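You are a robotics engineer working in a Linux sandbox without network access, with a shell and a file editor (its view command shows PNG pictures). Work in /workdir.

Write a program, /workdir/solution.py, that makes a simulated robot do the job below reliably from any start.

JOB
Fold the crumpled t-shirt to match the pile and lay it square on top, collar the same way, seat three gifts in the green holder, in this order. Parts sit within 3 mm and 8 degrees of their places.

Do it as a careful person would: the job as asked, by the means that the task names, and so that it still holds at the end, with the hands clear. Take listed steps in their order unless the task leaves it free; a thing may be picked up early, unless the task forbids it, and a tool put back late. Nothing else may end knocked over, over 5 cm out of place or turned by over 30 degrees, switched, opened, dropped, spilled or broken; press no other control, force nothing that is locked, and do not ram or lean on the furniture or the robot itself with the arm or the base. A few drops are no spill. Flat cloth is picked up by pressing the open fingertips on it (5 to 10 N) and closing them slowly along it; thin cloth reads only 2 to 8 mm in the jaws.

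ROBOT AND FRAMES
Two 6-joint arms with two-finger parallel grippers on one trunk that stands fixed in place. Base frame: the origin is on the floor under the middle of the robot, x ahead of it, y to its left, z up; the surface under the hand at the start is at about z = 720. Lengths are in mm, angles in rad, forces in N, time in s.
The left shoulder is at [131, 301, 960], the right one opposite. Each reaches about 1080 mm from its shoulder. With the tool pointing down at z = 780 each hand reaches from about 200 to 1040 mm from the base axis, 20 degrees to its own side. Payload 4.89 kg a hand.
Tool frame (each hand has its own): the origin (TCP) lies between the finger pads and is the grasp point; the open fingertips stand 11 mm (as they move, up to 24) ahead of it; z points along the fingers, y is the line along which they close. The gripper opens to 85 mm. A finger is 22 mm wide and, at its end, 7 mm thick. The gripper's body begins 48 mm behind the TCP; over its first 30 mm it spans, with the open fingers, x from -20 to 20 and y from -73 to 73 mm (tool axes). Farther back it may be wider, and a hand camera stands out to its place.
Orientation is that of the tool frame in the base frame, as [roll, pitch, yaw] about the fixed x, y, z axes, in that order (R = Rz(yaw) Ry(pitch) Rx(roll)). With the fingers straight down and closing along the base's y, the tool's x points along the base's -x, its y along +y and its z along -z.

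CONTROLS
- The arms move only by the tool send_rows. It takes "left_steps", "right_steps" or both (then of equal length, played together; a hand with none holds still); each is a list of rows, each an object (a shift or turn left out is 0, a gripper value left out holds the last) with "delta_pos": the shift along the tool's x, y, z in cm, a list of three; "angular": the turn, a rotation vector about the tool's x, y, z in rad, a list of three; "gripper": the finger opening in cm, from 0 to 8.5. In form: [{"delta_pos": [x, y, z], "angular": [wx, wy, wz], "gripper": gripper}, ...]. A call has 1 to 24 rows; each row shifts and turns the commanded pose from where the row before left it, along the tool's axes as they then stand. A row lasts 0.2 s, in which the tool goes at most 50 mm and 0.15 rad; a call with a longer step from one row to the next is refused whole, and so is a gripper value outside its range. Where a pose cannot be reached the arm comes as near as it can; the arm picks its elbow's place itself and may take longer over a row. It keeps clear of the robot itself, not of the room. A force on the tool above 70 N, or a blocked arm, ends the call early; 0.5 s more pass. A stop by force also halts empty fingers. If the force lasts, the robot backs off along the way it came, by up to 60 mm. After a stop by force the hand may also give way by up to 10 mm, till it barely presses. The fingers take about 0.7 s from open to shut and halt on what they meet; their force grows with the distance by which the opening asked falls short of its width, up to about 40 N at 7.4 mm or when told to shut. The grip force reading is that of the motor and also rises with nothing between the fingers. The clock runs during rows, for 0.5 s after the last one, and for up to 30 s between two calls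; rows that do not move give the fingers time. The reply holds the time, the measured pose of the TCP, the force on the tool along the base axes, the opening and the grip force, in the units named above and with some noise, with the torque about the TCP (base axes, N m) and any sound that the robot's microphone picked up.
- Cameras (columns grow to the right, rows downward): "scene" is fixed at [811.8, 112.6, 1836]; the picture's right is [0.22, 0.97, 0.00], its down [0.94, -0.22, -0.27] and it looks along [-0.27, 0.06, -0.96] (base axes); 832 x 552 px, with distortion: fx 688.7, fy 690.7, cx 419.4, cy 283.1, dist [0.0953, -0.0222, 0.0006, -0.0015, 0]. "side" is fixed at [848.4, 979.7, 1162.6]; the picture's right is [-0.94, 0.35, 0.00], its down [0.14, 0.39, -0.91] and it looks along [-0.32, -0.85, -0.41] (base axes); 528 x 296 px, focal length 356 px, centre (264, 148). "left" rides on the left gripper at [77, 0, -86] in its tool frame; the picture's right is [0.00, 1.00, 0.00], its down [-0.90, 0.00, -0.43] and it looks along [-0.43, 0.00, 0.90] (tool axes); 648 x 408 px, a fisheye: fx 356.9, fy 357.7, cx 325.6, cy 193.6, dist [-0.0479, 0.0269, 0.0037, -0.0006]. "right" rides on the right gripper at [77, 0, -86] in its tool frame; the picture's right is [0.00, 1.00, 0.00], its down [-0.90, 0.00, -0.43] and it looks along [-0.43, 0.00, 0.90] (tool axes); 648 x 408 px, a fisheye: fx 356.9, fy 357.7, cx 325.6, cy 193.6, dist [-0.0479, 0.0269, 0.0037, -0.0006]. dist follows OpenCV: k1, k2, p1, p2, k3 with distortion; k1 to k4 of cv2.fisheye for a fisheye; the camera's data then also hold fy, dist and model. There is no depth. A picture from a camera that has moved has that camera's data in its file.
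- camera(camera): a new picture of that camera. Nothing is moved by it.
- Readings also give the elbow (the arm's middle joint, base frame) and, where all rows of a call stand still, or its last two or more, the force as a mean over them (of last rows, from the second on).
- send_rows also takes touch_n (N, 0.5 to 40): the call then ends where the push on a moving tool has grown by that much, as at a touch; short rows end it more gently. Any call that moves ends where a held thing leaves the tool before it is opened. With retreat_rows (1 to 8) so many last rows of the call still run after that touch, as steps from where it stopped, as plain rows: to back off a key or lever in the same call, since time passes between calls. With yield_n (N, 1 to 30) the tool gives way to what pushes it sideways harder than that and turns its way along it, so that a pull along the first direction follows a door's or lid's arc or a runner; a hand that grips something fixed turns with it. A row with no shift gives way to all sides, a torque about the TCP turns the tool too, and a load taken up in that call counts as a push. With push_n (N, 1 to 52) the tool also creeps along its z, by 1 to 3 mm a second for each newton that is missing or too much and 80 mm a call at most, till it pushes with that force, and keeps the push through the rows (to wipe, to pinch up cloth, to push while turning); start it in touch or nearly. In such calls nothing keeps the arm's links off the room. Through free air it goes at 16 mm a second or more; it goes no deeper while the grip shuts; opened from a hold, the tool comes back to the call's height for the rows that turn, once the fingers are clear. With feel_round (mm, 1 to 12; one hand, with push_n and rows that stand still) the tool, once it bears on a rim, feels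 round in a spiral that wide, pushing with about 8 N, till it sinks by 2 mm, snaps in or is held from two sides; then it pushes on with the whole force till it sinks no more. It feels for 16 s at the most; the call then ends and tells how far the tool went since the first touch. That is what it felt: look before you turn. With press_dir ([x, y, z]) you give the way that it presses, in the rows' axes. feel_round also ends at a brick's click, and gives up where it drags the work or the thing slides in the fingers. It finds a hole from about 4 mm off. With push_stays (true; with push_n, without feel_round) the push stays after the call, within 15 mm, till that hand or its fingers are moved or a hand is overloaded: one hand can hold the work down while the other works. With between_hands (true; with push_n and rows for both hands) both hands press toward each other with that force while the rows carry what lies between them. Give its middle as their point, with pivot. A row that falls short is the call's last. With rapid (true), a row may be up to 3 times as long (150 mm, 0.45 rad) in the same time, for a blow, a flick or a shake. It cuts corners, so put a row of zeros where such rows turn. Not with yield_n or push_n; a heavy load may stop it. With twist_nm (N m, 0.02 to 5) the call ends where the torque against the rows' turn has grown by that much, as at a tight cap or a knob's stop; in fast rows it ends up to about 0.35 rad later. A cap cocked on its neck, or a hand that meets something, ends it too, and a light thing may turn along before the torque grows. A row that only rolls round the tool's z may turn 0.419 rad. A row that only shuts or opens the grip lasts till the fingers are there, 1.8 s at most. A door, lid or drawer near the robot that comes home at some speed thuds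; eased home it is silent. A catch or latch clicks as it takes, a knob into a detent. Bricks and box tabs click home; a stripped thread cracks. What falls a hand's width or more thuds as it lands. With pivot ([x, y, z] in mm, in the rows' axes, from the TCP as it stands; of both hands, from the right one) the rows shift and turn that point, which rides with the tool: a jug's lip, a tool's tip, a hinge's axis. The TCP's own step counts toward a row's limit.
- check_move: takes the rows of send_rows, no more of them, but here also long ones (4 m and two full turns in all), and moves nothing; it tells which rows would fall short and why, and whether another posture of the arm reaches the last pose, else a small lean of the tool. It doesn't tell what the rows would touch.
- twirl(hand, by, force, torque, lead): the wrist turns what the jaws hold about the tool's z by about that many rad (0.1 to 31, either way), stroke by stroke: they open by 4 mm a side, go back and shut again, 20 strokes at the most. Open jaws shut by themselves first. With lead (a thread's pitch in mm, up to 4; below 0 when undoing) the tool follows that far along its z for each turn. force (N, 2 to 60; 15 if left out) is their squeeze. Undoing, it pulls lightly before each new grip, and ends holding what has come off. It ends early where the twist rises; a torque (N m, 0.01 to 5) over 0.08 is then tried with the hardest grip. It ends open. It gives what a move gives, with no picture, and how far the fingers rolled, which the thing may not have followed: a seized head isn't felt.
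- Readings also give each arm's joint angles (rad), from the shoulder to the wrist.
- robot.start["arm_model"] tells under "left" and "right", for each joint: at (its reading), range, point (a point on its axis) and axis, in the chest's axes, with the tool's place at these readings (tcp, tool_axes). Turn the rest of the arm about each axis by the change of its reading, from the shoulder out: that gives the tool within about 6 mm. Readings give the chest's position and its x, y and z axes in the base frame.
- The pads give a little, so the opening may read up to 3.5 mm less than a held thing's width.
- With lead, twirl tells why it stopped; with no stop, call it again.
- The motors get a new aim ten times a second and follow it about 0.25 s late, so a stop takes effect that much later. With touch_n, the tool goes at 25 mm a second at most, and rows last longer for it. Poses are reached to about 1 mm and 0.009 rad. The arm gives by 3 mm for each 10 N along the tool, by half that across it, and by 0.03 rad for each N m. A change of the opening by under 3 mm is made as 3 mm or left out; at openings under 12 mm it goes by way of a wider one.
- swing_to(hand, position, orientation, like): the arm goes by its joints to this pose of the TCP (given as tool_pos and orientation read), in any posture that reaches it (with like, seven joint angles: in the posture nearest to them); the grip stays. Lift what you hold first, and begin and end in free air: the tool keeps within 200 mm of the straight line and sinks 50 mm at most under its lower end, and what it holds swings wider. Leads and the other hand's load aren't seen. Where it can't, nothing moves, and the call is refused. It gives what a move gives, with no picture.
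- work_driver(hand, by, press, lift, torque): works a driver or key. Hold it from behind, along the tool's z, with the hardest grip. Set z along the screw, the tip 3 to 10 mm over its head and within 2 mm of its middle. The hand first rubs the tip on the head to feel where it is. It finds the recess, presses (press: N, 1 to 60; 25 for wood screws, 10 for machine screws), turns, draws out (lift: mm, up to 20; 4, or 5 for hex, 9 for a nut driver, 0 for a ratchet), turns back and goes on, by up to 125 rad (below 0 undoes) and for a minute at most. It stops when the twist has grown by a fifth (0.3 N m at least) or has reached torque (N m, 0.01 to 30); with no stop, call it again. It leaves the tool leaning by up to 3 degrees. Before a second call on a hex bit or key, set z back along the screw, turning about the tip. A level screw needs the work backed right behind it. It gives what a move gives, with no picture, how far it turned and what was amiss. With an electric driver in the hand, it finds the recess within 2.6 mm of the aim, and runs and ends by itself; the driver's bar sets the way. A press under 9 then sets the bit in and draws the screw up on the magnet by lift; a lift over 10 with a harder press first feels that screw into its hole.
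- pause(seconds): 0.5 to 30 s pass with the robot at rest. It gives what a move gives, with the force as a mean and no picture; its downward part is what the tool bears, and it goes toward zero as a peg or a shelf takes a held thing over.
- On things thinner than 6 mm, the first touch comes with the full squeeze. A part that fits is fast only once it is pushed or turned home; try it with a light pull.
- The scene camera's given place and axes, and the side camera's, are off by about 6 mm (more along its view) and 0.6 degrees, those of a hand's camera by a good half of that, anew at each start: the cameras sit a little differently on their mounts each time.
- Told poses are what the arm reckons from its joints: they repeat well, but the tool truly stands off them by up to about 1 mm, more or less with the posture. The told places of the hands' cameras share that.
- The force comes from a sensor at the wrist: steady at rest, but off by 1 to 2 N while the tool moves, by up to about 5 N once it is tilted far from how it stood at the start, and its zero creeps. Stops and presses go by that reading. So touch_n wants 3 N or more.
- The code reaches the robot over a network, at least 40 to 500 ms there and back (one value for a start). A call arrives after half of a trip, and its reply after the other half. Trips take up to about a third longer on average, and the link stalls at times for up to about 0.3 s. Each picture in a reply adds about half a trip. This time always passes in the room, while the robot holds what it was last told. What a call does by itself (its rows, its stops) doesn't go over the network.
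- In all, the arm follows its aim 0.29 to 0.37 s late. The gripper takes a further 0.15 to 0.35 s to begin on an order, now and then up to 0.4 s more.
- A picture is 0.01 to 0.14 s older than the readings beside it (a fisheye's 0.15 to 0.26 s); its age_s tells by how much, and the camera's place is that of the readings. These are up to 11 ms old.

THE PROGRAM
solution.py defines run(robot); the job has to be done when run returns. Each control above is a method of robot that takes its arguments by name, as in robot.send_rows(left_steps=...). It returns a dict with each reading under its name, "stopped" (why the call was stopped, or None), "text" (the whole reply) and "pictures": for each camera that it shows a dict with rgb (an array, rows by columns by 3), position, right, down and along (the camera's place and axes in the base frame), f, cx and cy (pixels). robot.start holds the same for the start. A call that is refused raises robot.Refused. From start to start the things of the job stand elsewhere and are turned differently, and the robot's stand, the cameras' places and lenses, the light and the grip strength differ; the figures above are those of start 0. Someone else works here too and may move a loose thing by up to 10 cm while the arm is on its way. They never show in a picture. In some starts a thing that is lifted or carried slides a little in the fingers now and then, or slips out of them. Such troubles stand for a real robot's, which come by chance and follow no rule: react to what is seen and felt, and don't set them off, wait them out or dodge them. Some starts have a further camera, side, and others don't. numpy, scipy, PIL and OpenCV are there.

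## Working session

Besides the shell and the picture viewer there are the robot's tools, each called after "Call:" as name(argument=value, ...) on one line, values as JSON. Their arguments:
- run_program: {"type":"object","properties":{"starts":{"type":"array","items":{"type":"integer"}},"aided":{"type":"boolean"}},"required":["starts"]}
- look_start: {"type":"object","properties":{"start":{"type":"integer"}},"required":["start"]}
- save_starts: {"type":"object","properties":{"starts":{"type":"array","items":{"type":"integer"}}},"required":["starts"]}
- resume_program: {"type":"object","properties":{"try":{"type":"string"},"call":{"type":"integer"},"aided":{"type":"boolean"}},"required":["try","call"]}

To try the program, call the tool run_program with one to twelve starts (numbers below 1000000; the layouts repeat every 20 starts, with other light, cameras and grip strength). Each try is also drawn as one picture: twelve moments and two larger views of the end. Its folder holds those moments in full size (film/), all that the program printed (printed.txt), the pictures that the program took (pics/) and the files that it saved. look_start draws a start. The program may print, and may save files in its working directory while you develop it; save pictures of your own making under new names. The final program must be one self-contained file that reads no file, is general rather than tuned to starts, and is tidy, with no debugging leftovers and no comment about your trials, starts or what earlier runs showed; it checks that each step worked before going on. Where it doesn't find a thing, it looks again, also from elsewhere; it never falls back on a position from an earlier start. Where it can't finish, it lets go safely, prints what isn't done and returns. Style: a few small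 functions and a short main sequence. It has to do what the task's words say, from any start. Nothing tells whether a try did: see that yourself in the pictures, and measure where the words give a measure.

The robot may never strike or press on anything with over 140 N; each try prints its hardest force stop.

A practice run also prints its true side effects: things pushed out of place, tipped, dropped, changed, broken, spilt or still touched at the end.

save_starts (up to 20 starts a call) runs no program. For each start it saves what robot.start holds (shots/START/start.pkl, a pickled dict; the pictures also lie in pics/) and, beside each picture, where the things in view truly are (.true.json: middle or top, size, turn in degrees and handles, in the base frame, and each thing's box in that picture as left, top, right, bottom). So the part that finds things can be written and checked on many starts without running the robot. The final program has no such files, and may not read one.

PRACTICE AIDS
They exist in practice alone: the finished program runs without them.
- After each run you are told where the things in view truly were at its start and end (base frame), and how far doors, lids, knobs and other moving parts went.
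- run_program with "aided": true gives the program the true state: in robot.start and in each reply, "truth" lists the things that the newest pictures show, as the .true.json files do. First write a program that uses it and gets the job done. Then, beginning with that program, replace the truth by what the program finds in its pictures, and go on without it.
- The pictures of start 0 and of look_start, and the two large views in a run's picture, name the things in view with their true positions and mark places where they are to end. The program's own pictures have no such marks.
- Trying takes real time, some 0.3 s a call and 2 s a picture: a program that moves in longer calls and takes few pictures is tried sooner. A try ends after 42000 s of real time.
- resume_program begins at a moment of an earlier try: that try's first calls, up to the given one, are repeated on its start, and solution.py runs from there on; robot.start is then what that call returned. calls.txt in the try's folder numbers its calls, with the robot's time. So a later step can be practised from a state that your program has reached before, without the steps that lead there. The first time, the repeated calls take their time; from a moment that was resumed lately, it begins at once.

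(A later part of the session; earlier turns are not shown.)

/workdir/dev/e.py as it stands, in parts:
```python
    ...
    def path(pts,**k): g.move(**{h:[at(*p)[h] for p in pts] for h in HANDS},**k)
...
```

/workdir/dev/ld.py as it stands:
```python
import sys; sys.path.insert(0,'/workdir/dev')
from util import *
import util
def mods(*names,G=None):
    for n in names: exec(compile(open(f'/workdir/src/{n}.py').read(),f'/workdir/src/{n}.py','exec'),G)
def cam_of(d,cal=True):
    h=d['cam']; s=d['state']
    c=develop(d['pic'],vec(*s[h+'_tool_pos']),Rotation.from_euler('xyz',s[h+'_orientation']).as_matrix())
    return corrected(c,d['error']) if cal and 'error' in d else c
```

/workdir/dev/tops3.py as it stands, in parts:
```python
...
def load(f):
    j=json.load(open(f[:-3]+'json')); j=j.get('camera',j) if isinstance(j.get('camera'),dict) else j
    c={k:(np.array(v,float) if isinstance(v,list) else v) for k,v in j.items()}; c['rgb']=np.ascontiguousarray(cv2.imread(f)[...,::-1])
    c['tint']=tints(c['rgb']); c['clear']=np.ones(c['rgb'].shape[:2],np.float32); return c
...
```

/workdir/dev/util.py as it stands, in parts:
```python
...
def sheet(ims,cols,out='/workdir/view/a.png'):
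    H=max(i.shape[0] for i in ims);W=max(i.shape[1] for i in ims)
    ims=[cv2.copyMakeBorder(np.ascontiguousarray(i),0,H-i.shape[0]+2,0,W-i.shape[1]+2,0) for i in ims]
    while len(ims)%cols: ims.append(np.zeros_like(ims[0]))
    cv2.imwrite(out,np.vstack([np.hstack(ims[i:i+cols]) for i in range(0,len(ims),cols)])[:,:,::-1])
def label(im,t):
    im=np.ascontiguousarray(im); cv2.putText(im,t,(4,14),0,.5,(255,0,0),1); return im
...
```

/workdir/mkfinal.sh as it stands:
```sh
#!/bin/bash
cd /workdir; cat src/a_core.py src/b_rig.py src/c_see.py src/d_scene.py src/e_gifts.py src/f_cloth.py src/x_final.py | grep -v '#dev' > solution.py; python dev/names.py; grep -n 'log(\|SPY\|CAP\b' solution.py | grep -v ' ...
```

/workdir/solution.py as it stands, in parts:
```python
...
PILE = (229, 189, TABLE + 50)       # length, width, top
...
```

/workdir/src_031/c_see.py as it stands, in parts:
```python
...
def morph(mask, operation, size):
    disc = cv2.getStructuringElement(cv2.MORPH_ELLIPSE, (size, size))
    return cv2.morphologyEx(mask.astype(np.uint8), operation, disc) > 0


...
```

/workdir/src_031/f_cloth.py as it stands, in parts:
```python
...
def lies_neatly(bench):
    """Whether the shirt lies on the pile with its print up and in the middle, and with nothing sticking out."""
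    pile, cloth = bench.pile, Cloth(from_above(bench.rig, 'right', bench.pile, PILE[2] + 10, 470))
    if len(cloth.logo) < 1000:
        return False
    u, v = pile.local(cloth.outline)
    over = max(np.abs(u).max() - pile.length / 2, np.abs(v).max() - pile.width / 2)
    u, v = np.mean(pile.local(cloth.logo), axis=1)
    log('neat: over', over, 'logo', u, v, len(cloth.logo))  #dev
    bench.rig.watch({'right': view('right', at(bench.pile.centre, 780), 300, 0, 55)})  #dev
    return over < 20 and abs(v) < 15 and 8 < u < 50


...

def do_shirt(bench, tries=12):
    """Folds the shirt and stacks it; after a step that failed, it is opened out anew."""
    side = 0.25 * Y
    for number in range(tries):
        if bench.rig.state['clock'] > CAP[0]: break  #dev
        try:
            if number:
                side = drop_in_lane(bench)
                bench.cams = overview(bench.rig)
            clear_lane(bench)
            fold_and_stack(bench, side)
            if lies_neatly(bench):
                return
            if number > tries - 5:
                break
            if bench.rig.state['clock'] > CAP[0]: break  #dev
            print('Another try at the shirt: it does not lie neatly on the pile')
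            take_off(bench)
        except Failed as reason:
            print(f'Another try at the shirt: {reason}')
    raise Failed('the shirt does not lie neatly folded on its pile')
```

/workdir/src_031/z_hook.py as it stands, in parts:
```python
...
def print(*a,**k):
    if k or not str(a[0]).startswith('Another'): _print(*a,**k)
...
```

View /workdir/view/a.png

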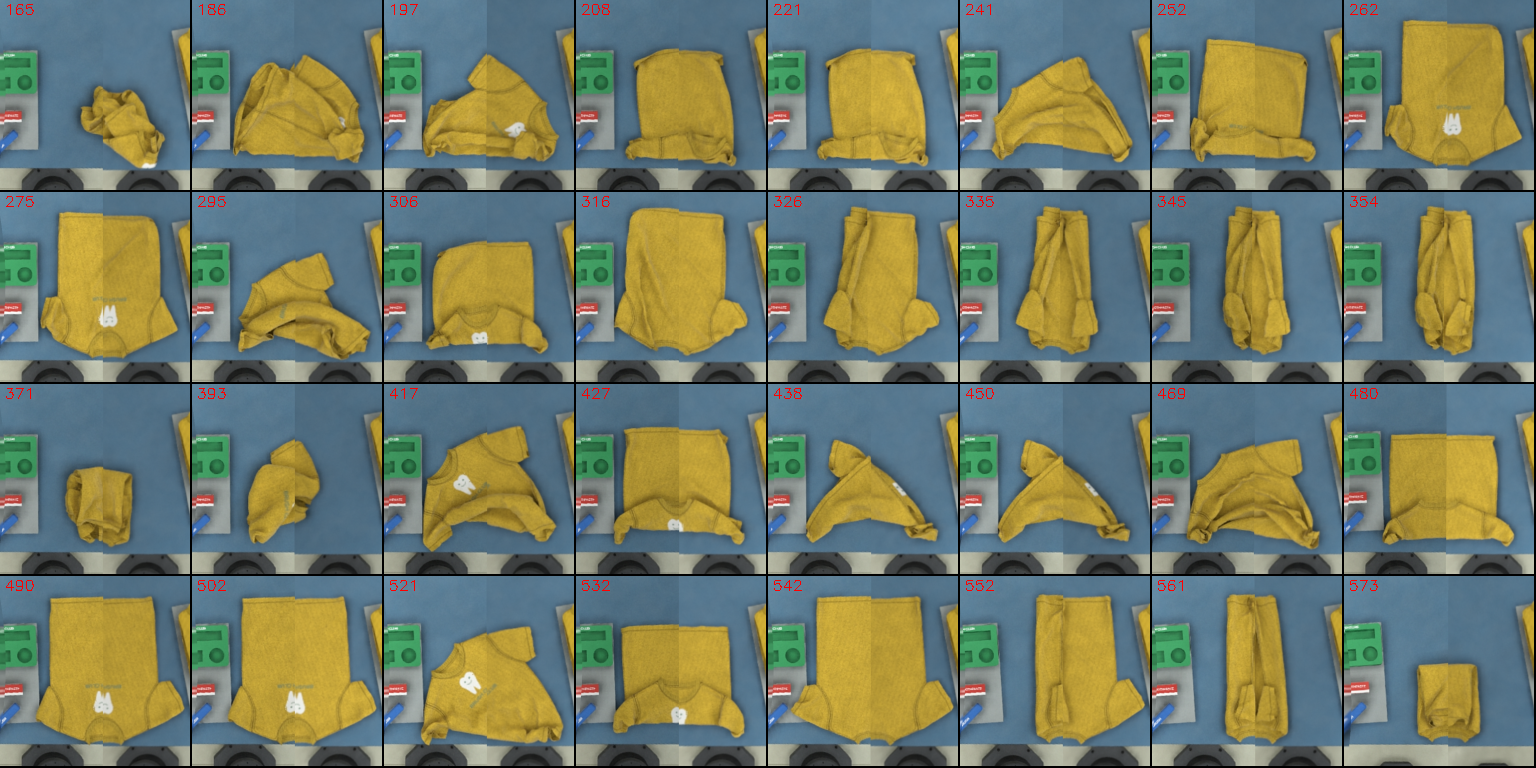

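```bash
cd /workdir && python - <<'E'
p='src/f_cloth.py'; s=open(p).read()
s=s.replace("over = max(np.abs(u).max() - pile.length / 2, np.abs(v).max() - pile.width / 2)","over = max(np.abs(u).max() - PILE[0] / 2, np.abs(v).max() - PILE[1] / 2)")
s=s.replace("return over < 20 and abs(v) < 15","return over < 15 and abs(v) < 15")
s=s.replace("def do_shirt(bench, tries=12):","def do_shirt(bench, tries=22):")
s=s.replace("if number > tries - 5:","if number > tries - 9:")
open(p,'w').write(s)
E
diff -u src_031/f_cloth.py src/f_cloth.py; ./mkfinal.sh; python -c "compile(open('/workdir/solution.py').read(),'s','exec')"; cp -r src src_032
```

```text
--- src_031/f_cloth.py	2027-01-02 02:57:37.662170946 +0000
+++ src/f_cloth.py	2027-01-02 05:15:55.560110853 +0000
@@ -313,11 +313,11 @@
     if len(cloth.logo) < 1000:
         return False
     u, v = pile.local(cloth.outline)
-    over = max(np.abs(u).max() - pile.length / 2, np.abs(v).max() - pile.width / 2)
+    over = max(np.abs(u).max() - PILE[0] / 2, np.abs(v).max() - PILE[1] / 2)
     u, v = np.mean(pile.local(cloth.logo), axis=1)
     log('neat: over', over, 'logo', u, v, len(cloth.logo))  #dev
     bench.rig.watch({'right': view('right', at(bench.pile.centre, 780), 300, 0, 55)})  #dev
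-    return over < 20 and abs(v) < 15 and 8 < u < 50
+    return over < 15 and abs(v) < 15 and 8 < u < 50
 
 
 def take_off(bench):
@@ -338,7 +338,7 @@
     pat(bench)
 
 
-def do_shirt(bench, tries=12):
+def do_shirt(bench, tries=22):
     """Folds the shirt and stacks it; after a step that failed, it is opened out anew."""
     side = 0.25 * Y
     for number in range(tries):
@@ -351,7 +351,7 @@
             fold_and_stack(bench, side)
             if lies_neatly(bench):
                 return
-            if number > tries - 5:
+            if number > tries - 9:
                 break
             if bench.rig.state['clock'] > CAP[0]: break  #dev
             print('Another try at the shirt: it does not lie neatly on the pile')
undefined []
unused ['run']
1049 solution.py
```

Call:
run_program(starts=[4001,4003,4005,4007,4009,4013,4015,4017,4000,4006,4012,4019])

```text
start 4001: the program ran to its end; ended at 638 s after 327 calls; force stops 0; side effects: none; picture: runs/032_start4001/film.png
truly, at the start (base frame, mm): yellow t-shirt middle [657.0, -95.0, 742.0], its own corners (two of the hem, then the upper outer ends) [[606.0, -118.0, 723.0], [661.0, -89.0, 722.0], [689.0, -156.0, 721.0], [613.0, 21.0, 721.0]], the middle of its top edge [702.0, -59.0, 722.0], 22% lying open; toothbrush case middle [494.0, 244.0, 739.0], turned -91.0 degrees; toothpaste middle [588.0, 321.0, 742.0], turned 13.0 degrees; sticker roll middle [489.0, -342.0, 741.0], turned -156.0 degrees; gift board middle [640.0, 272.0, 724.0], turned -90.0 degrees; gift holder middle [720.0, 272.0, 735.0], turned -90.0 degrees; folded yellow t-shirt middle [694.0, -423.0, 759.0], turned -85.0 degrees; folded yellow t-shirt middle [694.0, -416.0, 738.0], turned -87.0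 degrees; t-shirt board middle [646.0, -423.0, 724.0], turned -86.0 degrees
truly, at the end (base frame, mm): yellow t-shirt middle [685.0, -426.0, 783.0], its own corners (two of the hem, then the upper outer ends) [[744.0, -412.0, 773.0], [748.0, -453.0, 773.0], [759.0, -473.0, 774.0], [744.0, -371.0, 773.0]], the middle of its top edge [807.0, -422.0, 771.0], 28% lying open; toothbrush case middle [750.0, 272.0, 744.0], turned -90.0 degrees; toothpaste middle [693.0, 305.0, 747.0], turned -90.0 degrees; sticker roll middle [693.0, 212.0, 746.0], turned 113.0 degrees; folded yellow t-shirt middle [694.0, -423.0, 759.0], turned -85.0 degrees; t-shirt board middle [646.0, -423.0, 724.0], turned -86.0 degrees; folded yellow t-shirt middle [694.0, -417.0, 738.0], turned -87.0 degrees
truly, parts that move: sliding glass door slides from 0 (shut) to 1150 (open) mm: 1150 at the start, 1150 to 1150 on the way, 1150 at the end
Another try at the shirt: it does not lie neatly on the pile

start 4003: the program ran to its end; ended at 453 s after 237 calls; force stops 0; side effects: none; picture: runs/032_start4003/film.png
truly, at the start (base frame, mm): yellow t-shirt middle [707.0, 5.0, 742.0], its own corners (two of the hem, then the upper outer ends) [[656.0, -18.0, 723.0], [711.0, 11.0, 722.0], [740.0, -56.0, 721.0], [663.0, 121.0, 721.0]], the middle of its top edge [753.0, 41.0, 722.0], 22% lying open; toothbrush case middle [520.0, 326.0, 736.0], turned -110.0 degrees; toothpaste middle [645.0, 372.0, 742.0], turned -90.0 degrees; sticker roll middle [602.0, -353.0, 741.0], turned 119.0 degrees; gift board middle [690.0, 372.0, 724.0], turned -90.0 degrees; gift holder middle [770.0, 372.0, 735.0], turned -90.0 degrees
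truly, at the end (base frame, mm): yellow t-shirt middle [806.0, -296.0, 783.0], its own corners (two of the hem, then the upper outer ends) [[857.0, -286.0, 778.0], [868.0, -318.0, 778.0], [876.0, -328.0, 772.0], [873.0, -249.0, 770.0]], the middle of its top edge [928.0, -295.0, 769.0], 29% lying open; toothbrush case middle [801.0, 372.0, 744.0], turned -90.0 degrees; toothpaste middle [743.0, 404.0, 747.0], turned -90.0 degrees; sticker roll middle [743.0, 312.0, 746.0], turned 119.0 degrees; gift board middle [690.0, 372.0, 724.0], turned -90.0 degrees
truly, parts that move: sliding glass door slides from 0 (shut) to 1150 (open) mm: 1150 at the start, 1150 to 1150 on the way, 1150 at the end

start 4005: the program ran to its end; ended at 559 s after 306 calls; force stops 0; side effects: none; picture: runs/032_start4005/film.png
truly, at the start (base frame, mm): yellow t-shirt middle [657.0, 106.0, 742.0], its own corners (two of the hem, then the upper outer ends) [[606.0, 83.0, 723.0], [661.0, 112.0, 722.0], [690.0, 44.0, 721.0], [613.0, 221.0, 721.0]], the middle of its top edge [702.0, 141.0, 722.0], 22% lying open; toothbrush case middle [476.0, 464.0, 737.0], turned -117.0 degrees; toothpaste middle [595.0, 472.0, 742.0], turned -90.0 degrees; sticker roll middle [602.0, -194.0, 741.0], turned 124.0 degrees; t-shirt board middle [753.0, -223.0, 724.0], turned -89.0 degrees; folded yellow t-shirt middle [801.0, -226.0, 759.0], turned -88.0 degrees; gift board middle [640.0, 472.0, 724.0], turned -90.0 degrees; folded yellow t-shirt middle [799.0, -222.0, 738.0], turned -90.0 degrees
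truly, at the end (base frame, mm): yellow t-shirt middle [783.0, -225.0, 784.0], its own corners (two of the hem, then the upper outer ends) [[844.0, -211.0, 774.0], [842.0, -268.0, 779.0], [829.0, -301.0, 778.0], [848.0, -164.0, 785.0]], the middle of its top edge [900.0, -220.0, 773.0], 29% lying open; toothbrush case middle [749.0, 472.0, 744.0], turned -90.0 degrees; toothpaste middle [692.0, 504.0, 747.0], turned -90.0 degrees; sticker roll middle [690.0, 411.0, 746.0], turned -15.0 degrees; gift board middle [640.0, 472.0, 724.0], turned -90.0 degrees; gift holder middle [719.0, 472.0, 735.0], turned -90.0 degrees
truly, parts that move: sliding glass door slides from 0 (shut) to 1150 (open) mm: 1150 at the start, 1150 to 1150 on the way, 1150 at the end
Another try at the toothbrush case: a motion was stopped: stopped in row 6 (left hand): the held thing left the tool; the commanded pose is now the measured one
Another try at the toothbrush case: a motion was stopped: stopped in row 5 (left hand): the held thing left the tool; the commanded pose is now the measured one
Another try at the toothpaste: a motion was stopped: stopped in row 6 (left hand): the held thing left the tool; the commanded pose is now the measured one
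Another try at the sticker roll: a motion was stopped: stopped in row 15 (left hand): the held thing left the tool; the commanded pose is now the measured one
Another try at the sticker roll: a motion was stopped: stopped in row 5 (left hand): the held thing left the tool; the commanded pose is now the measured one

start 4007: the program ran to its end; ended at 421 s after 217 calls; force stops 0; side effects: none; picture: runs/032_start4007/film.png
truly, at the start (base frame, mm): yellow t-shirt middle [757.0, -45.0, 742.0], its own corners (two of the hem, then the upper outer ends) [[706.0, -68.0, 723.0], [761.0, -39.0, 722.0], [790.0, -106.0, 721.0], [713.0, 71.0, 721.0]], the middle of its top edge [802.0, -9.0, 722.0], 22% lying open; toothbrush case middle [603.0, 328.0, 739.0], turned 108.0 degrees; toothpaste middle [695.0, 322.0, 742.0], turned -90.0 degrees; sticker roll middle [635.0, -287.0, 741.0], turned -2.0 degrees; gift board middle [740.0, 322.0, 724.0], turned -90.0 degrees; gift holder middle [820.0, 322.0, 735.0], turned -90.0 degrees; folded yellow t-shirt middle [854.0, -357.0, 759.0], turned -80.0 degrees; t-shirt board middle [806.0, -361.0, 724.0], turned -81.0 degrees; folded yellow t-shirt middle [854.0, -347.0, 738.0], turned -83.0 degrees
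truly, at the end (base frame, mm): yellow t-shirt middle [839.0, -347.0, 783.0], its own corners (two of the hem, then the upper outer ends) [[890.0, -318.0, 774.0], [890.0, -373.0, 780.0], [911.0, -367.0, 777.0], [884.0, -287.0, 782.0]], the middle of its top edge [964.0, -310.0, 769.0], 29% lying open; toothbrush case middle [850.0, 321.0, 744.0], turned 90.0 degrees; toothpaste middle [792.0, 354.0, 747.0], turned -90.0 degrees; sticker roll middle [792.0, 262.0, 746.0], turned -2.0 degrees; gift board middle [740.0, 322.0, 724.0], turned -90.0 degrees
truly, parts that move: sliding glass door slides from 0 (shut) to 1150 (open) mm: 1150 at the start, 1150 to 1150 on the way, 1150 at the end

start 4009: the program ran to its end; ended at 421 s after 234 calls; force stops 0; side effects: none; picture: runs/032_start4009/film.png
truly, at the start (base frame, mm): yellow t-shirt middle [707.0, -45.0, 742.0], its own corners (two of the hem, then the upper outer ends) [[656.0, -68.0, 723.0], [711.0, -39.0, 722.0], [740.0, -106.0, 721.0], [663.0, 71.0, 721.0]], the middle of its top edge [752.0, -9.0, 722.0], 22% lying open; toothbrush case middle [558.0, 394.0, 739.0], turned -12.0 degrees; toothpaste middle [668.0, 365.0, 742.0], turned 88.0 degrees; sticker roll middle [598.0, -293.0, 741.0], turned 2.0 degrees; gift board middle [690.0, 322.0, 724.0], turned -90.0 degrees; gift holder middle [770.0, 322.0, 735.0], turned -90.0 degrees
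truly, at the end (base frame, mm): yellow t-shirt middle [777.0, -329.0, 783.0], its own corners (two of the hem, then the upper outer ends) [[841.0, -307.0, 774.0], [840.0, -358.0, 780.0], [828.0, -406.0, 771.0], [850.0, -279.0, 772.0]], the middle of its top edge [901.0, -324.0, 771.0], 29% lying open; toothbrush case middle [800.0, 321.0, 744.0], turned -90.0 degrees; toothpaste middle [742.0, 354.0, 747.0], turned 90.0 degrees; sticker roll middle [743.0, 262.0, 746.0], turned 3.0 degrees; gift board middle [690.0, 322.0, 724.0], turned -90.0 degrees
truly, parts that move: sliding glass door slides from 0 (shut) to 1150 (open) mm: 1150 at the start, 1150 to 1150 on the way, 1150 at the end

start 4013: the program ran to its end; ended at 436 s after 240 calls; force stops 0; side effects: none; picture: runs/032_start4013/film.png
truly, at the start (base frame, mm): yellow t-shirt middle [757.0, 5.0, 742.0], its own corners (two of the hem, then the upper outer ends) [[706.0, -18.0, 723.0], [761.0, 11.0, 722.0], [790.0, -56.0, 721.0], [713.0, 121.0, 721.0]], the middle of its top edge [803.0, 41.0, 722.0], 22% lying open; toothbrush case middle [583.0, 347.0, 738.0], turned -116.0 degrees; toothpaste middle [708.0, 392.0, 742.0], turned -70.0 degrees; sticker roll middle [633.0, -420.0, 741.0], turned 32.0 degrees; gift board middle [740.0, 372.0, 724.0], turned -90.0 degrees; gift holder middle [820.0, 372.0, 735.0], turned -90.0 degrees; folded yellow t-shirt middle [801.0, -281.0, 759.0], turned -70.0 degrees; t-shirt board middle [754.0, -294.0, 724.0], turned -71.0 degrees; folded yellow t-shirt middle [798.0, -277.0, 738.0], turned -72.0 degrees
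truly, at the end (base frame, mm): yellow t-shirt middle [788.0, -281.0, 784.0], its own corners (two of the hem, then the upper outer ends) [[833.0, -236.0, 781.0], [870.0, -284.0, 774.0], [872.0, -317.0, 771.0], [835.0, -207.0, 771.0]], the middle of its top edge [895.0, -233.0, 771.0], 28% lying open; toothbrush case middle [857.0, 370.0, 744.0], turned -87.0 degrees; toothpaste middle [798.0, 401.0, 747.0], turned -87.0 degrees; sticker roll middle [803.0, 308.0, 746.0], turned 35.0 degrees; gift board middle [748.0, 367.0, 724.0], turned -88.0 degrees
truly, parts that move: sliding glass door slides from 0 (shut) to 1150 (open) mm: 1150 at the start, 1150 to 1150 on the way, 1150 at the end

start 4015: the program ran to its end; ended at 577 s after 293 calls; force stops 0; side effects: none; picture: runs/032_start4015/film.png
truly, at the start (base frame, mm): yellow t-shirt middle [757.0, 5.0, 742.0], its own corners (two of the hem, then the upper outer ends) [[706.0, -18.0, 723.0], [761.0, 11.0, 722.0], [790.0, -56.0, 721.0], [713.0, 121.0, 721.0]], the middle of its top edge [803.0, 41.0, 722.0], 22% lying open; toothbrush case middle [602.0, 399.0, 739.0], turned -139.0 degrees; toothpaste middle [695.0, 372.0, 742.0], turned -90.0 degrees; sticker roll middle [608.0, -427.0, 741.0], turned -153.0 degrees; gift board middle [740.0, 372.0, 724.0], turned -90.0 degrees; gift holder middle [820.0, 372.0, 735.0], turned -90.0 degrees; t-shirt board middle [755.0, -320.0, 724.0], turned -83.0 degrees; folded yellow t-shirt middle [803.0, -317.0, 759.0], turned -82.0 degrees; folded yellow t-shirt middle [803.0, -309.0, 738.0], turned -85.0 degrees
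truly, at the end (base frame, mm): yellow t-shirt middle [795.0, -318.0, 782.0], its own corners (two of the hem, then the upper outer ends) [[854.0, -289.0, 775.0], [862.0, -342.0, 774.0], [879.0, -365.0, 770.0], [862.0, -264.0, 771.0]], the middle of its top edge [917.0, -285.0, 766.0], 29% lying open; toothbrush case middle [850.0, 371.0, 744.0], turned 90.0 degrees; toothpaste middle [792.0, 404.0, 748.0], turned -90.0 degrees; sticker roll middle [793.0, 311.0, 746.0], turned -154.0 degrees; gift board middle [740.0, 372.0, 724.0], turned -90.0 degrees
truly, parts that move: sliding glass door slides from 0 (shut) to 1150 (open) mm: 1150 at the start, 1150 to 1150 on the way, 1150 at the end
Another try at the toothpaste: a motion was stopped: stopped in row 6 (left hand): the held thing left the tool; the commanded pose is now the measured one

start 4017: the program ran to its end; ended at 565 s after 263 calls; force stops 0; side effects: none; picture: runs/032_start4017/film.png
truly, at the start (base frame, mm): yellow t-shirt middle [657.0, -95.0, 742.0], its own corners (two of the hem, then the upper outer ends) [[606.0, -118.0, 723.0], [661.0, -89.0, 722.0], [689.0, -156.0, 721.0], [613.0, 21.0, 721.0]], the middle of its top edge [702.0, -59.0, 722.0], 22% lying open; toothbrush case middle [530.0, 272.0, 739.0], turned -90.0 degrees; toothpaste middle [595.0, 272.0, 742.0], turned -90.0 degrees; sticker roll middle [563.0, -315.0, 737.0], turned -159.0 degrees; gift board middle [640.0, 272.0, 724.0], turned -90.0 degrees; gift holder middle [720.0, 272.0, 735.0], turned -90.0 degrees
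truly, at the end (base frame, mm): yellow t-shirt middle [741.0, -446.0, 785.0], its own corners (two of the hem, then the upper outer ends) [[811.0, -444.0, 774.0], [784.0, -480.0, 772.0], [778.0, -486.0, 770.0], [806.0, -391.0, 782.0]], the middle of its top edge [863.0, -442.0, 771.0], 28% lying open; toothbrush case middle [750.0, 272.0, 744.0], turned -90.0 degrees; toothpaste middle [692.0, 304.0, 747.0], turned -89.0 degrees; sticker roll middle [692.0, 212.0, 746.0], turned -165.0 degrees; t-shirt board middle [709.0, -448.0, 724.0], turned -94.0 degrees
truly, parts that move: sliding glass door slides from 0 (shut) to 1150 (open) mm: 1150 at the start, 1150 to 1150 on the way, 1150 at the end

start 4000: the program ran to its end; ended at 494 s after 237 calls; force stops 0; side effects: none; picture: runs/032_start4000/film.png
truly, at the start (base frame, mm): yellow t-shirt middle [757.0, 105.0, 742.0], its own corners (two of the hem, then the upper outer ends) [[706.0, 82.0, 723.0], [761.0, 111.0, 722.0], [790.0, 44.0, 721.0], [713.0, 221.0, 721.0]], the middle of its top edge [803.0, 141.0, 722.0], 22% lying open; toothbrush case middle [598.0, 380.0, 739.0], turned 86.0 degrees; toothpaste middle [723.0, 502.0, 742.0], turned 99.0 degrees; sticker roll middle [590.0, -321.0, 738.0], turned 52.0 degrees; gift board middle [740.0, 472.0, 724.0], turned -90.0 degrees; gift holder middle [820.0, 472.0, 735.0], turned -90.0 degrees
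truly, at the end (base frame, mm): yellow t-shirt middle [807.0, -236.0, 784.0], its own corners (two of the hem, then the upper outer ends) [[876.0, -208.0, 773.0], [862.0, -271.0, 774.0], [870.0, -283.0, 778.0], [869.0, -162.0, 777.0]], the middle of its top edge [923.0, -229.0, 771.0], 29% lying open; toothbrush case middle [851.0, 471.0, 744.0], turned 90.0 degrees; toothpaste middle [792.0, 505.0, 747.0], turned 90.0 degrees; sticker roll middle [792.0, 413.0, 746.0], turned 45.0 degrees; gift board middle [740.0, 472.0, 724.0], turned -90.0 degrees; gift holder middle [820.0, 472.0, 735.0], turned -90.0 degrees
truly, parts that move: sliding glass door slides from 0 (shut) to 1150 (open) mm: 1150 at the start, 1150 to 1150 on the way, 1150 at the end

start 4006: the program ran to its end; ended at 481 s after 231 calls; force stops 0; side effects: none; picture: runs/032_start4006/film.png
truly, at the start (base frame, mm): yellow t-shirt middle [757.0, 5.0, 742.0], its own corners (two of the hem, then the upper outer ends) [[706.0, -18.0, 723.0], [761.0, 11.0, 722.0], [790.0, -56.0, 721.0], [713.0, 121.0, 721.0]], the middle of its top edge [803.0, 41.0, 722.0], 22% lying open; toothbrush case middle [606.0, 458.0, 739.0], turned -177.0 degrees; toothpaste middle [695.0, 372.0, 742.0], turned -90.0 degrees; sticker roll middle [670.0, -379.0, 741.0], turned 75.0 degrees; gift board middle [740.0, 372.0, 724.0], turned -90.0 degrees; gift holder middle [820.0, 372.0, 735.0], turned -90.0 degrees
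truly, at the end (base frame, mm): yellow t-shirt middle [835.0, -262.0, 783.0], its own corners (two of the hem, then the upper outer ends) [[876.0, -234.0, 776.0], [898.0, -270.0, 774.0], [927.0, -297.0, 771.0], [877.0, -200.0, 770.0]], the middle of its top edge [946.0, -210.0, 771.0], 29% lying open; toothbrush case middle [851.0, 372.0, 744.0], turned 90.0 degrees; toothpaste middle [792.0, 404.0, 747.0], turned -90.0 degrees; sticker roll middle [793.0, 312.0, 746.0], turned 75.0 degrees; gift board middle [741.0, 371.0, 724.0], turned -90.0 degrees
truly, parts that move: sliding glass door slides from 0 (shut) to 1150 (open) mm: 1150 at the start, 1150 to 1150 on the way, 1150 at the end

start 4012: the program ran to its end; ended at 470 s after 205 calls; force stops 0; side effects: none; picture: runs/032_start4012/film.png
truly, at the start (base frame, mm): yellow t-shirt middle [757.0, 105.0, 742.0], its own corners (two of the hem, then the upper outer ends) [[706.0, 82.0, 723.0], [761.0, 111.0, 722.0], [790.0, 44.0, 721.0], [713.0, 221.0, 721.0]], the middle of its top edge [803.0, 141.0, 722.0], 22% lying open; toothbrush case middle [605.0, 418.0, 739.0], turned 103.0 degrees; toothpaste middle [695.0, 472.0, 742.0], turned -90.0 degrees; sticker roll middle [589.0, -149.0, 741.0], turned -167.0 degrees; t-shirt board middle [748.0, -229.0, 724.0], turned -87.0 degrees; folded yellow t-shirt middle [796.0, -229.0, 759.0], turned -85.0 degrees; folded yellow t-shirt middle [797.0, -224.0, 738.0], turned -88.0 degrees; gift board middle [740.0, 472.0, 724.0], turned -90.0 degrees
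truly, at the end (base frame, mm): yellow t-shirt middle [781.0, -230.0, 783.0], its own corners (two of the hem, then the upper outer ends) [[844.0, -185.0, 778.0], [828.0, -252.0, 781.0], [862.0, -256.0, 771.0], [848.0, -176.0, 779.0]], the middle of its top edge [908.0, -212.0, 771.0], 29% lying open; toothbrush case middle [851.0, 471.0, 744.0], turned 90.0 degrees; toothpaste middle [793.0, 505.0, 747.0], turned -90.0 degrees; sticker roll middle [792.0, 413.0, 746.0], turned 105.0 degrees; gift board middle [740.0, 472.0, 724.0], turned -90.0 degrees
truly, parts that move: sliding glass door slides from 0 (shut) to 1150 (open) mm: 1150 at the start, 1150 to 1150 on the way, 1150 at the end

start 4019: the program ran to its end; ended at 455 s after 221 calls; force stops 0; side effects: none; picture: runs/032_start4019/film.png
truly, at the start (base frame, mm): yellow t-shirt middle [757.0, -95.0, 742.0], its own corners (two of the hem, then the upper outer ends) [[706.0, -118.0, 723.0], [761.0, -89.0, 722.0], [789.0, -156.0, 721.0], [713.0, 21.0, 721.0]], the middle of its top edge [802.0, -59.0, 722.0], 22% lying open; toothbrush case middle [596.0, 292.0, 739.0], turned -47.0 degrees; toothpaste middle [695.0, 272.0, 742.0], turned -90.0 degrees; sticker roll middle [642.0, -380.0, 741.0], turned 49.0 degrees; gift board middle [740.0, 272.0, 724.0], turned -90.0 degrees; gift holder middle [820.0, 272.0, 735.0], turned -90.0 degrees; t-shirt board middle [807.0, -362.0, 724.0], turned -80.0 degrees; folded yellow t-shirt middle [854.0, -356.0, 759.0], turned -79.0 degrees; folded yellow t-shirt middle [854.0, -347.0, 738.0], turned -81.0 degrees
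truly, at the end (base frame, mm): yellow t-shirt middle [842.0, -356.0, 783.0], its own corners (two of the hem, then the upper outer ends) [[886.0, -311.0, 776.0], [897.0, -386.0, 779.0], [895.0, -356.0, 775.0], [909.0, -318.0, 771.0]], the middle of its top edge [969.0, -331.0, 767.0], 30% lying open; toothbrush case middle [860.0, 275.0, 744.0], turned -87.0 degrees; toothpaste middle [802.0, 305.0, 747.0], turned -88.0 degrees; sticker roll middle [805.0, 213.0, 746.0], turned 49.0 degrees
truly, parts that move: sliding glass door slides from 0 (shut) to 1150 (open) mm: 1150 at the start, 1150 to 1150 on the way, 1150 at the end
```

```bash
cd /workdir && python dev/tops3.py 032 && cat > dev/pock2.py <<'E'
import numpy as np
# board (x,y,yaw), brush, paste, roll
D={4001:((640,272,-90),(750,272),(693,305),(693,212)),
4003:((690,372,-90),(801,372),(743,404),(743,312)),
4005:((640,472,-90),(749,472),(692,504),(690,411)),
4007:((740,322,-90),(850,321),(792,354),(792,262)),
4009:((690,322,-90),(800,321),(742,354),(743,262)),
4013:((748,367,-87.6),(857,370),(798,401),(803,308)),
4015:((740,372,-90),(850,371),(792,404),(793,311)),
4017:((640,272,-90),(750,272),(692,304),(692,212)),
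4000:((740,472,-90),(851,471),(792,505),(792,413)),
4006:((741,371,-90),(851,372),(792,404),(793,312)),
4012:((740,472,-90),(851,471),(793,505),(792,413))}
for k,(b,*g) in D.items():
    a=np.radians(b[2]+90); R=np.array([[np.cos(a),-np.sin(a)],[np.sin(a),np.cos(a)]])
    print(k,[round(float(np.linalg.norm(np.array(p[:2])-np.array(b[:2])-R@np.array(o))),1) for p,o in zip(g,((110,0),(52,33),(52,-60)))])
g=np.array([(860,275),(802,305),(805,213)]); o=np.array([(110,0),(52,33),(52,-60)]); a=np.radians(2.5); R=np.array([[np.cos(a),-np.sin(a)],[np.sin(a),np.cos(a)]])
print('4019 implied board centre',g-o@R.T)
E
python dev/pock2.py
```

```text
4000 final pile 218x179 over 9.4 | beyond pile (229x189): far 0 near 4 left -1 right 2 | logo 23 1
4001 rejected pile 219x180 over 17.4 | beyond pile (229x189): far 3 near 12 left 13 right 4 | logo 12 19
4001 final pile 219x181 over 12.2 | beyond pile (229x189): far 7 near 1 left -7 right 6 | logo 27 -0
4003 final pile 219x180 over 13.4 | beyond pile (229x189): far 2 near 1 left -4 right 9 | logo 27 -7
4005 final pile 222x182 over 12.6 | beyond pile (229x189): far 1 near 9 left -0 right 6 | logo 13 4
4006 final pile 219x181 over 13.8 | beyond pile (229x189): far 1 near 9 left 8 right -1 | logo 20 7
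4007 final pile 222x184 over 18.0 | beyond pile (229x189): far 15 near 12 left 13 right -7 | logo 30 14
4009 final pile 217x178 over 15.7 | beyond pile (229x189): far 4 near 5 left -7 right 10 | logo 20 -6
4012 final pile 219x181 over 13.9 | beyond pile (229x189): far 5 near 9 left -3 right -0 | logo 24 1
4013 final pile 218x180 over 13.7 | beyond pile (229x189): far 0 near 8 left 6 right -8 | logo 17 5
4015 final pile 219x181 over 11.5 | beyond pile (229x189): far 7 near 6 left 3 right 6 | logo 25 8
4017 final pile 218x180 over 15.2 | beyond pile (229x189): far 1 near 4 left 11 right -8 | logo 18 15
4019 final pile 215x178 over 13.6 | beyond pile (229x189): far 4 near 7 left 4 right -5 | logo 29 -2
4001 [0.0, 1.0, 1.0]
4003 [1.0, 1.4, 1.0]
4005 [1.0, 1.0, 2.2]
4007 [1.0, 1.0, 0.0]
4009 [1.0, 1.0, 1.0]
4013 [1.8, 1.3, 1.3]
4015 [1.0, 1.0, 1.4]
4017 [0.0, 1.0, 0.0]
4000 [1.4, 0.0, 1.0]
4006 [1.0, 1.0, 1.0]
4012 [1.4, 1.0, 1.0]
4019 implied board centre [[750.10469563 270.20186739]
 [751.48893226 269.76320054]
 [750.43232924 270.67468515]]
```

View /workdir/view/a.png

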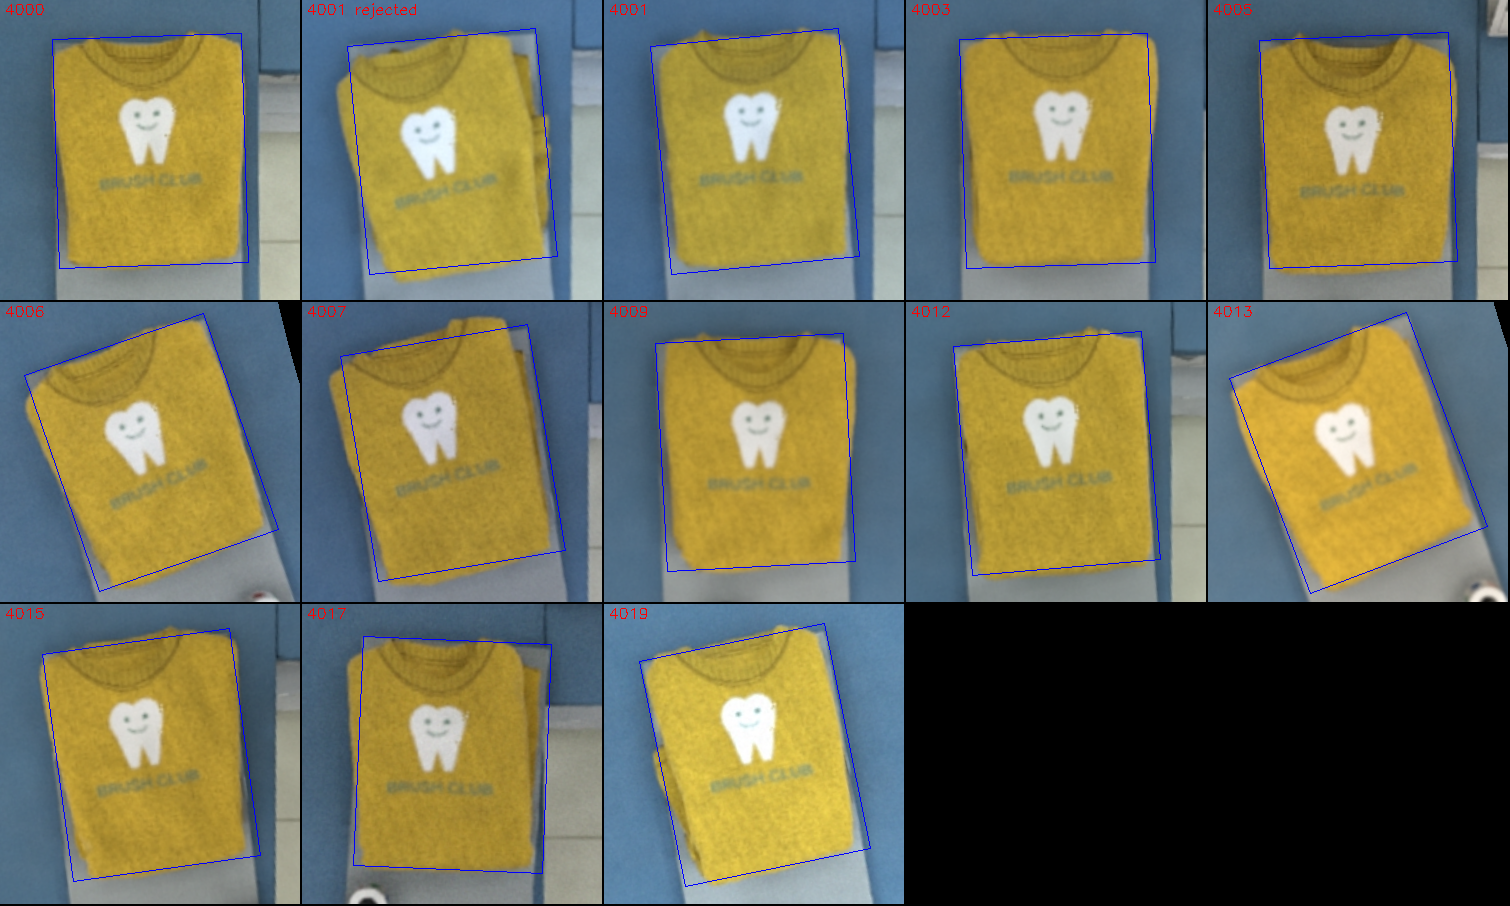

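View /workdir/runs/032_start4015/film.png

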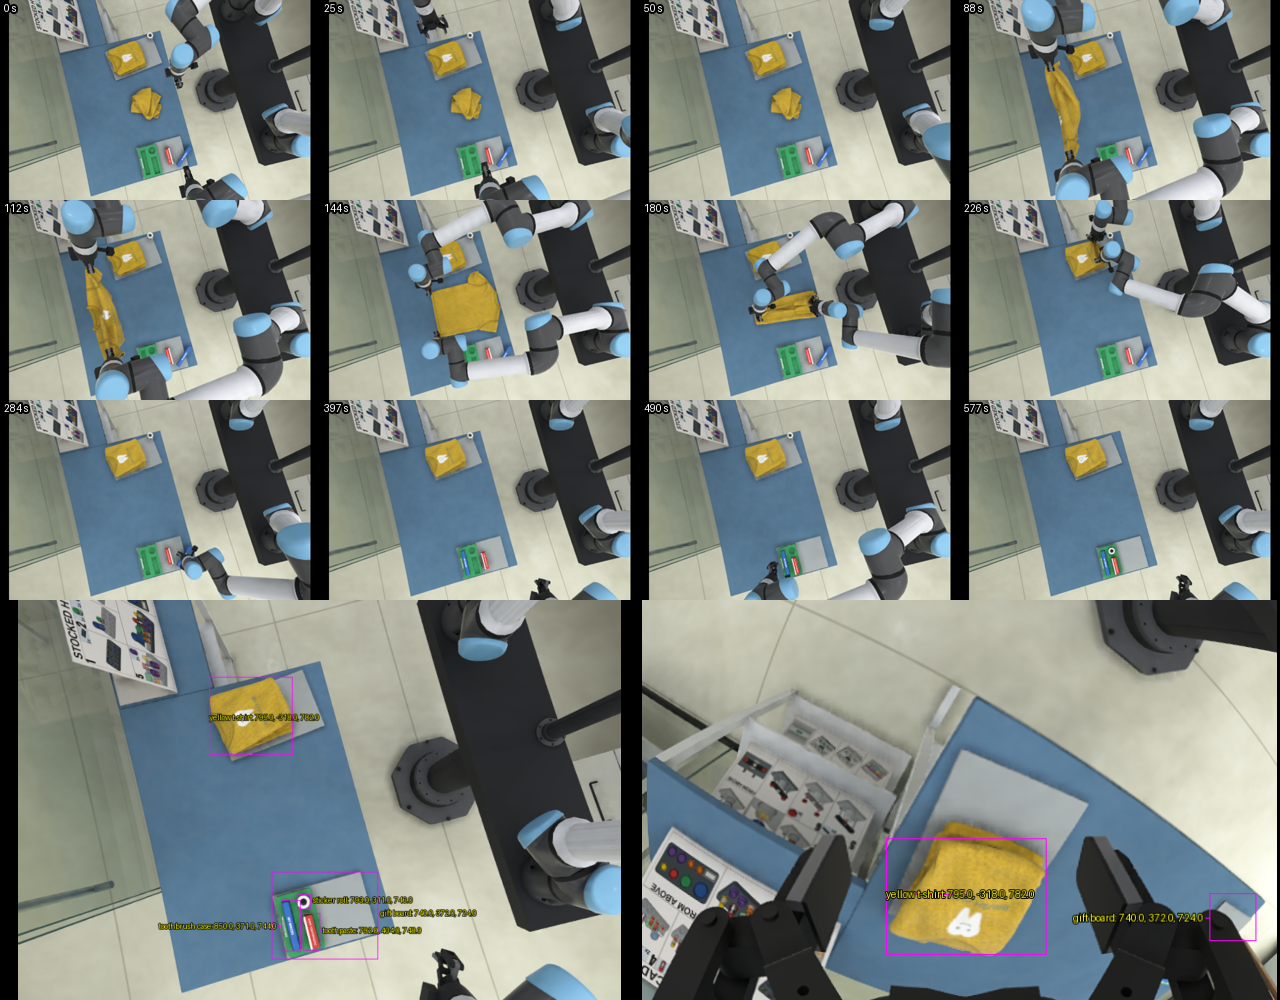

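```bash
cd /workdir && cat > dev/close.py <<'E'
exec(open('/workdir/dev/cl.py').read())
import json
ims=[]
for a in sys.argv[1:]:
    fs=sorted(glob.glob(f'/workdir/runs/{a}/pics/*_left.png')+glob.glob(f'/workdir/runs/{a}/pics/*_right.png'))[30:]
    for f in fs:
        j=json.load(open(f[:-3]+'json')); p=np.array(j['position'])
        if p[2]<1010:
            im=cv2.imread(f)[40:240,204:444,::-1]; ims.append(label(np.ascontiguousarray(im),a[-4:]+' '+os.path.basename(f)[:-4]))
sheet(ims,6)
E
python dev/close.py 032_start4015 032_start4005; cp view/a.png view/b.png
```

```text
(no output)
```

View /workdir/view/b.png

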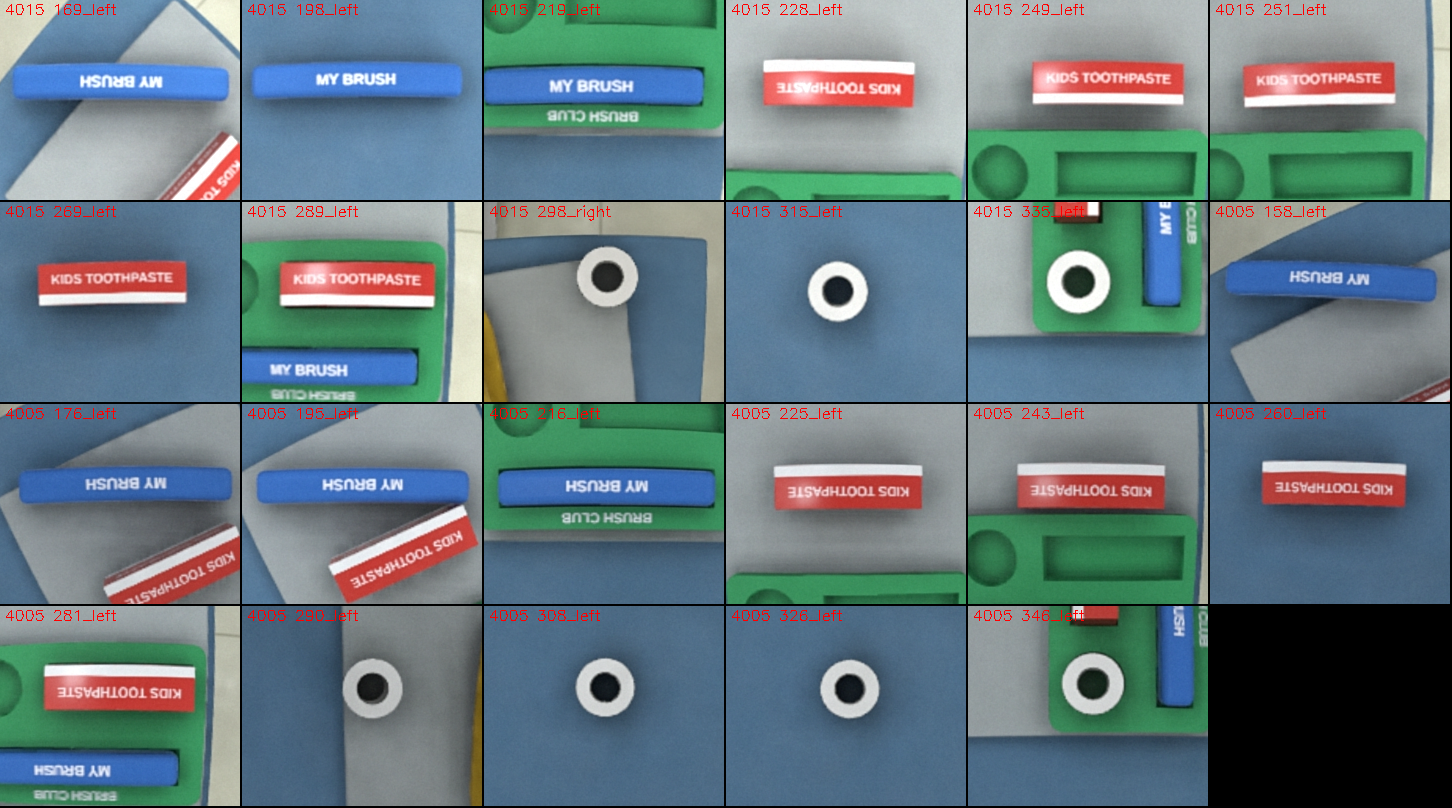

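```bash
cd /workdir && cat > dev/faces.py <<'E'
exec(open('/workdir/dev/tops2.py').read().split('ims=[]')[0])
run=sys.argv[1]; ims=[]
for f in sorted(glob.glob(f'/workdir/runs/{run}/pics/*_left.png')+glob.glob(f'/workdir/runs/{run}/pics/*_right.png')):
    n=int(os.path.basename(f)[:3])
    if not any(int(a)<=n<=int(b) for a,b in (s.split('-') for s in sys.argv[2:])): continue
    c=load(f); r,b,_=c['tint'].transpose(2,0,1); m=morph((r>0.7)&(b>-0.6),cv2.MORPH_CLOSE,5)
    k,lab,st,ce=cv2.connectedComponentsWithStats(np.uint8(m))
    if k<2: continue
    i=1+st[1:,4].argmax()
    if st[i,4]<900: continue
    x,y=ce[i]; s=max(st[i,2],st[i,3])*1.3
    M=np.array([[300/s,0,150-x*300/s],[0,300/s,150-y*300/s]])
    ims.append(label(cv2.warpAffine(cv2.imread(f),M,(300,300),flags=cv2.INTER_CUBIC)[...,::-1].copy(),os.path.basename(f)[:-4]))
sheet(ims,5)
E
python dev/faces.py 032_start4015 0-20 160-340
```

```text
(no output)
```

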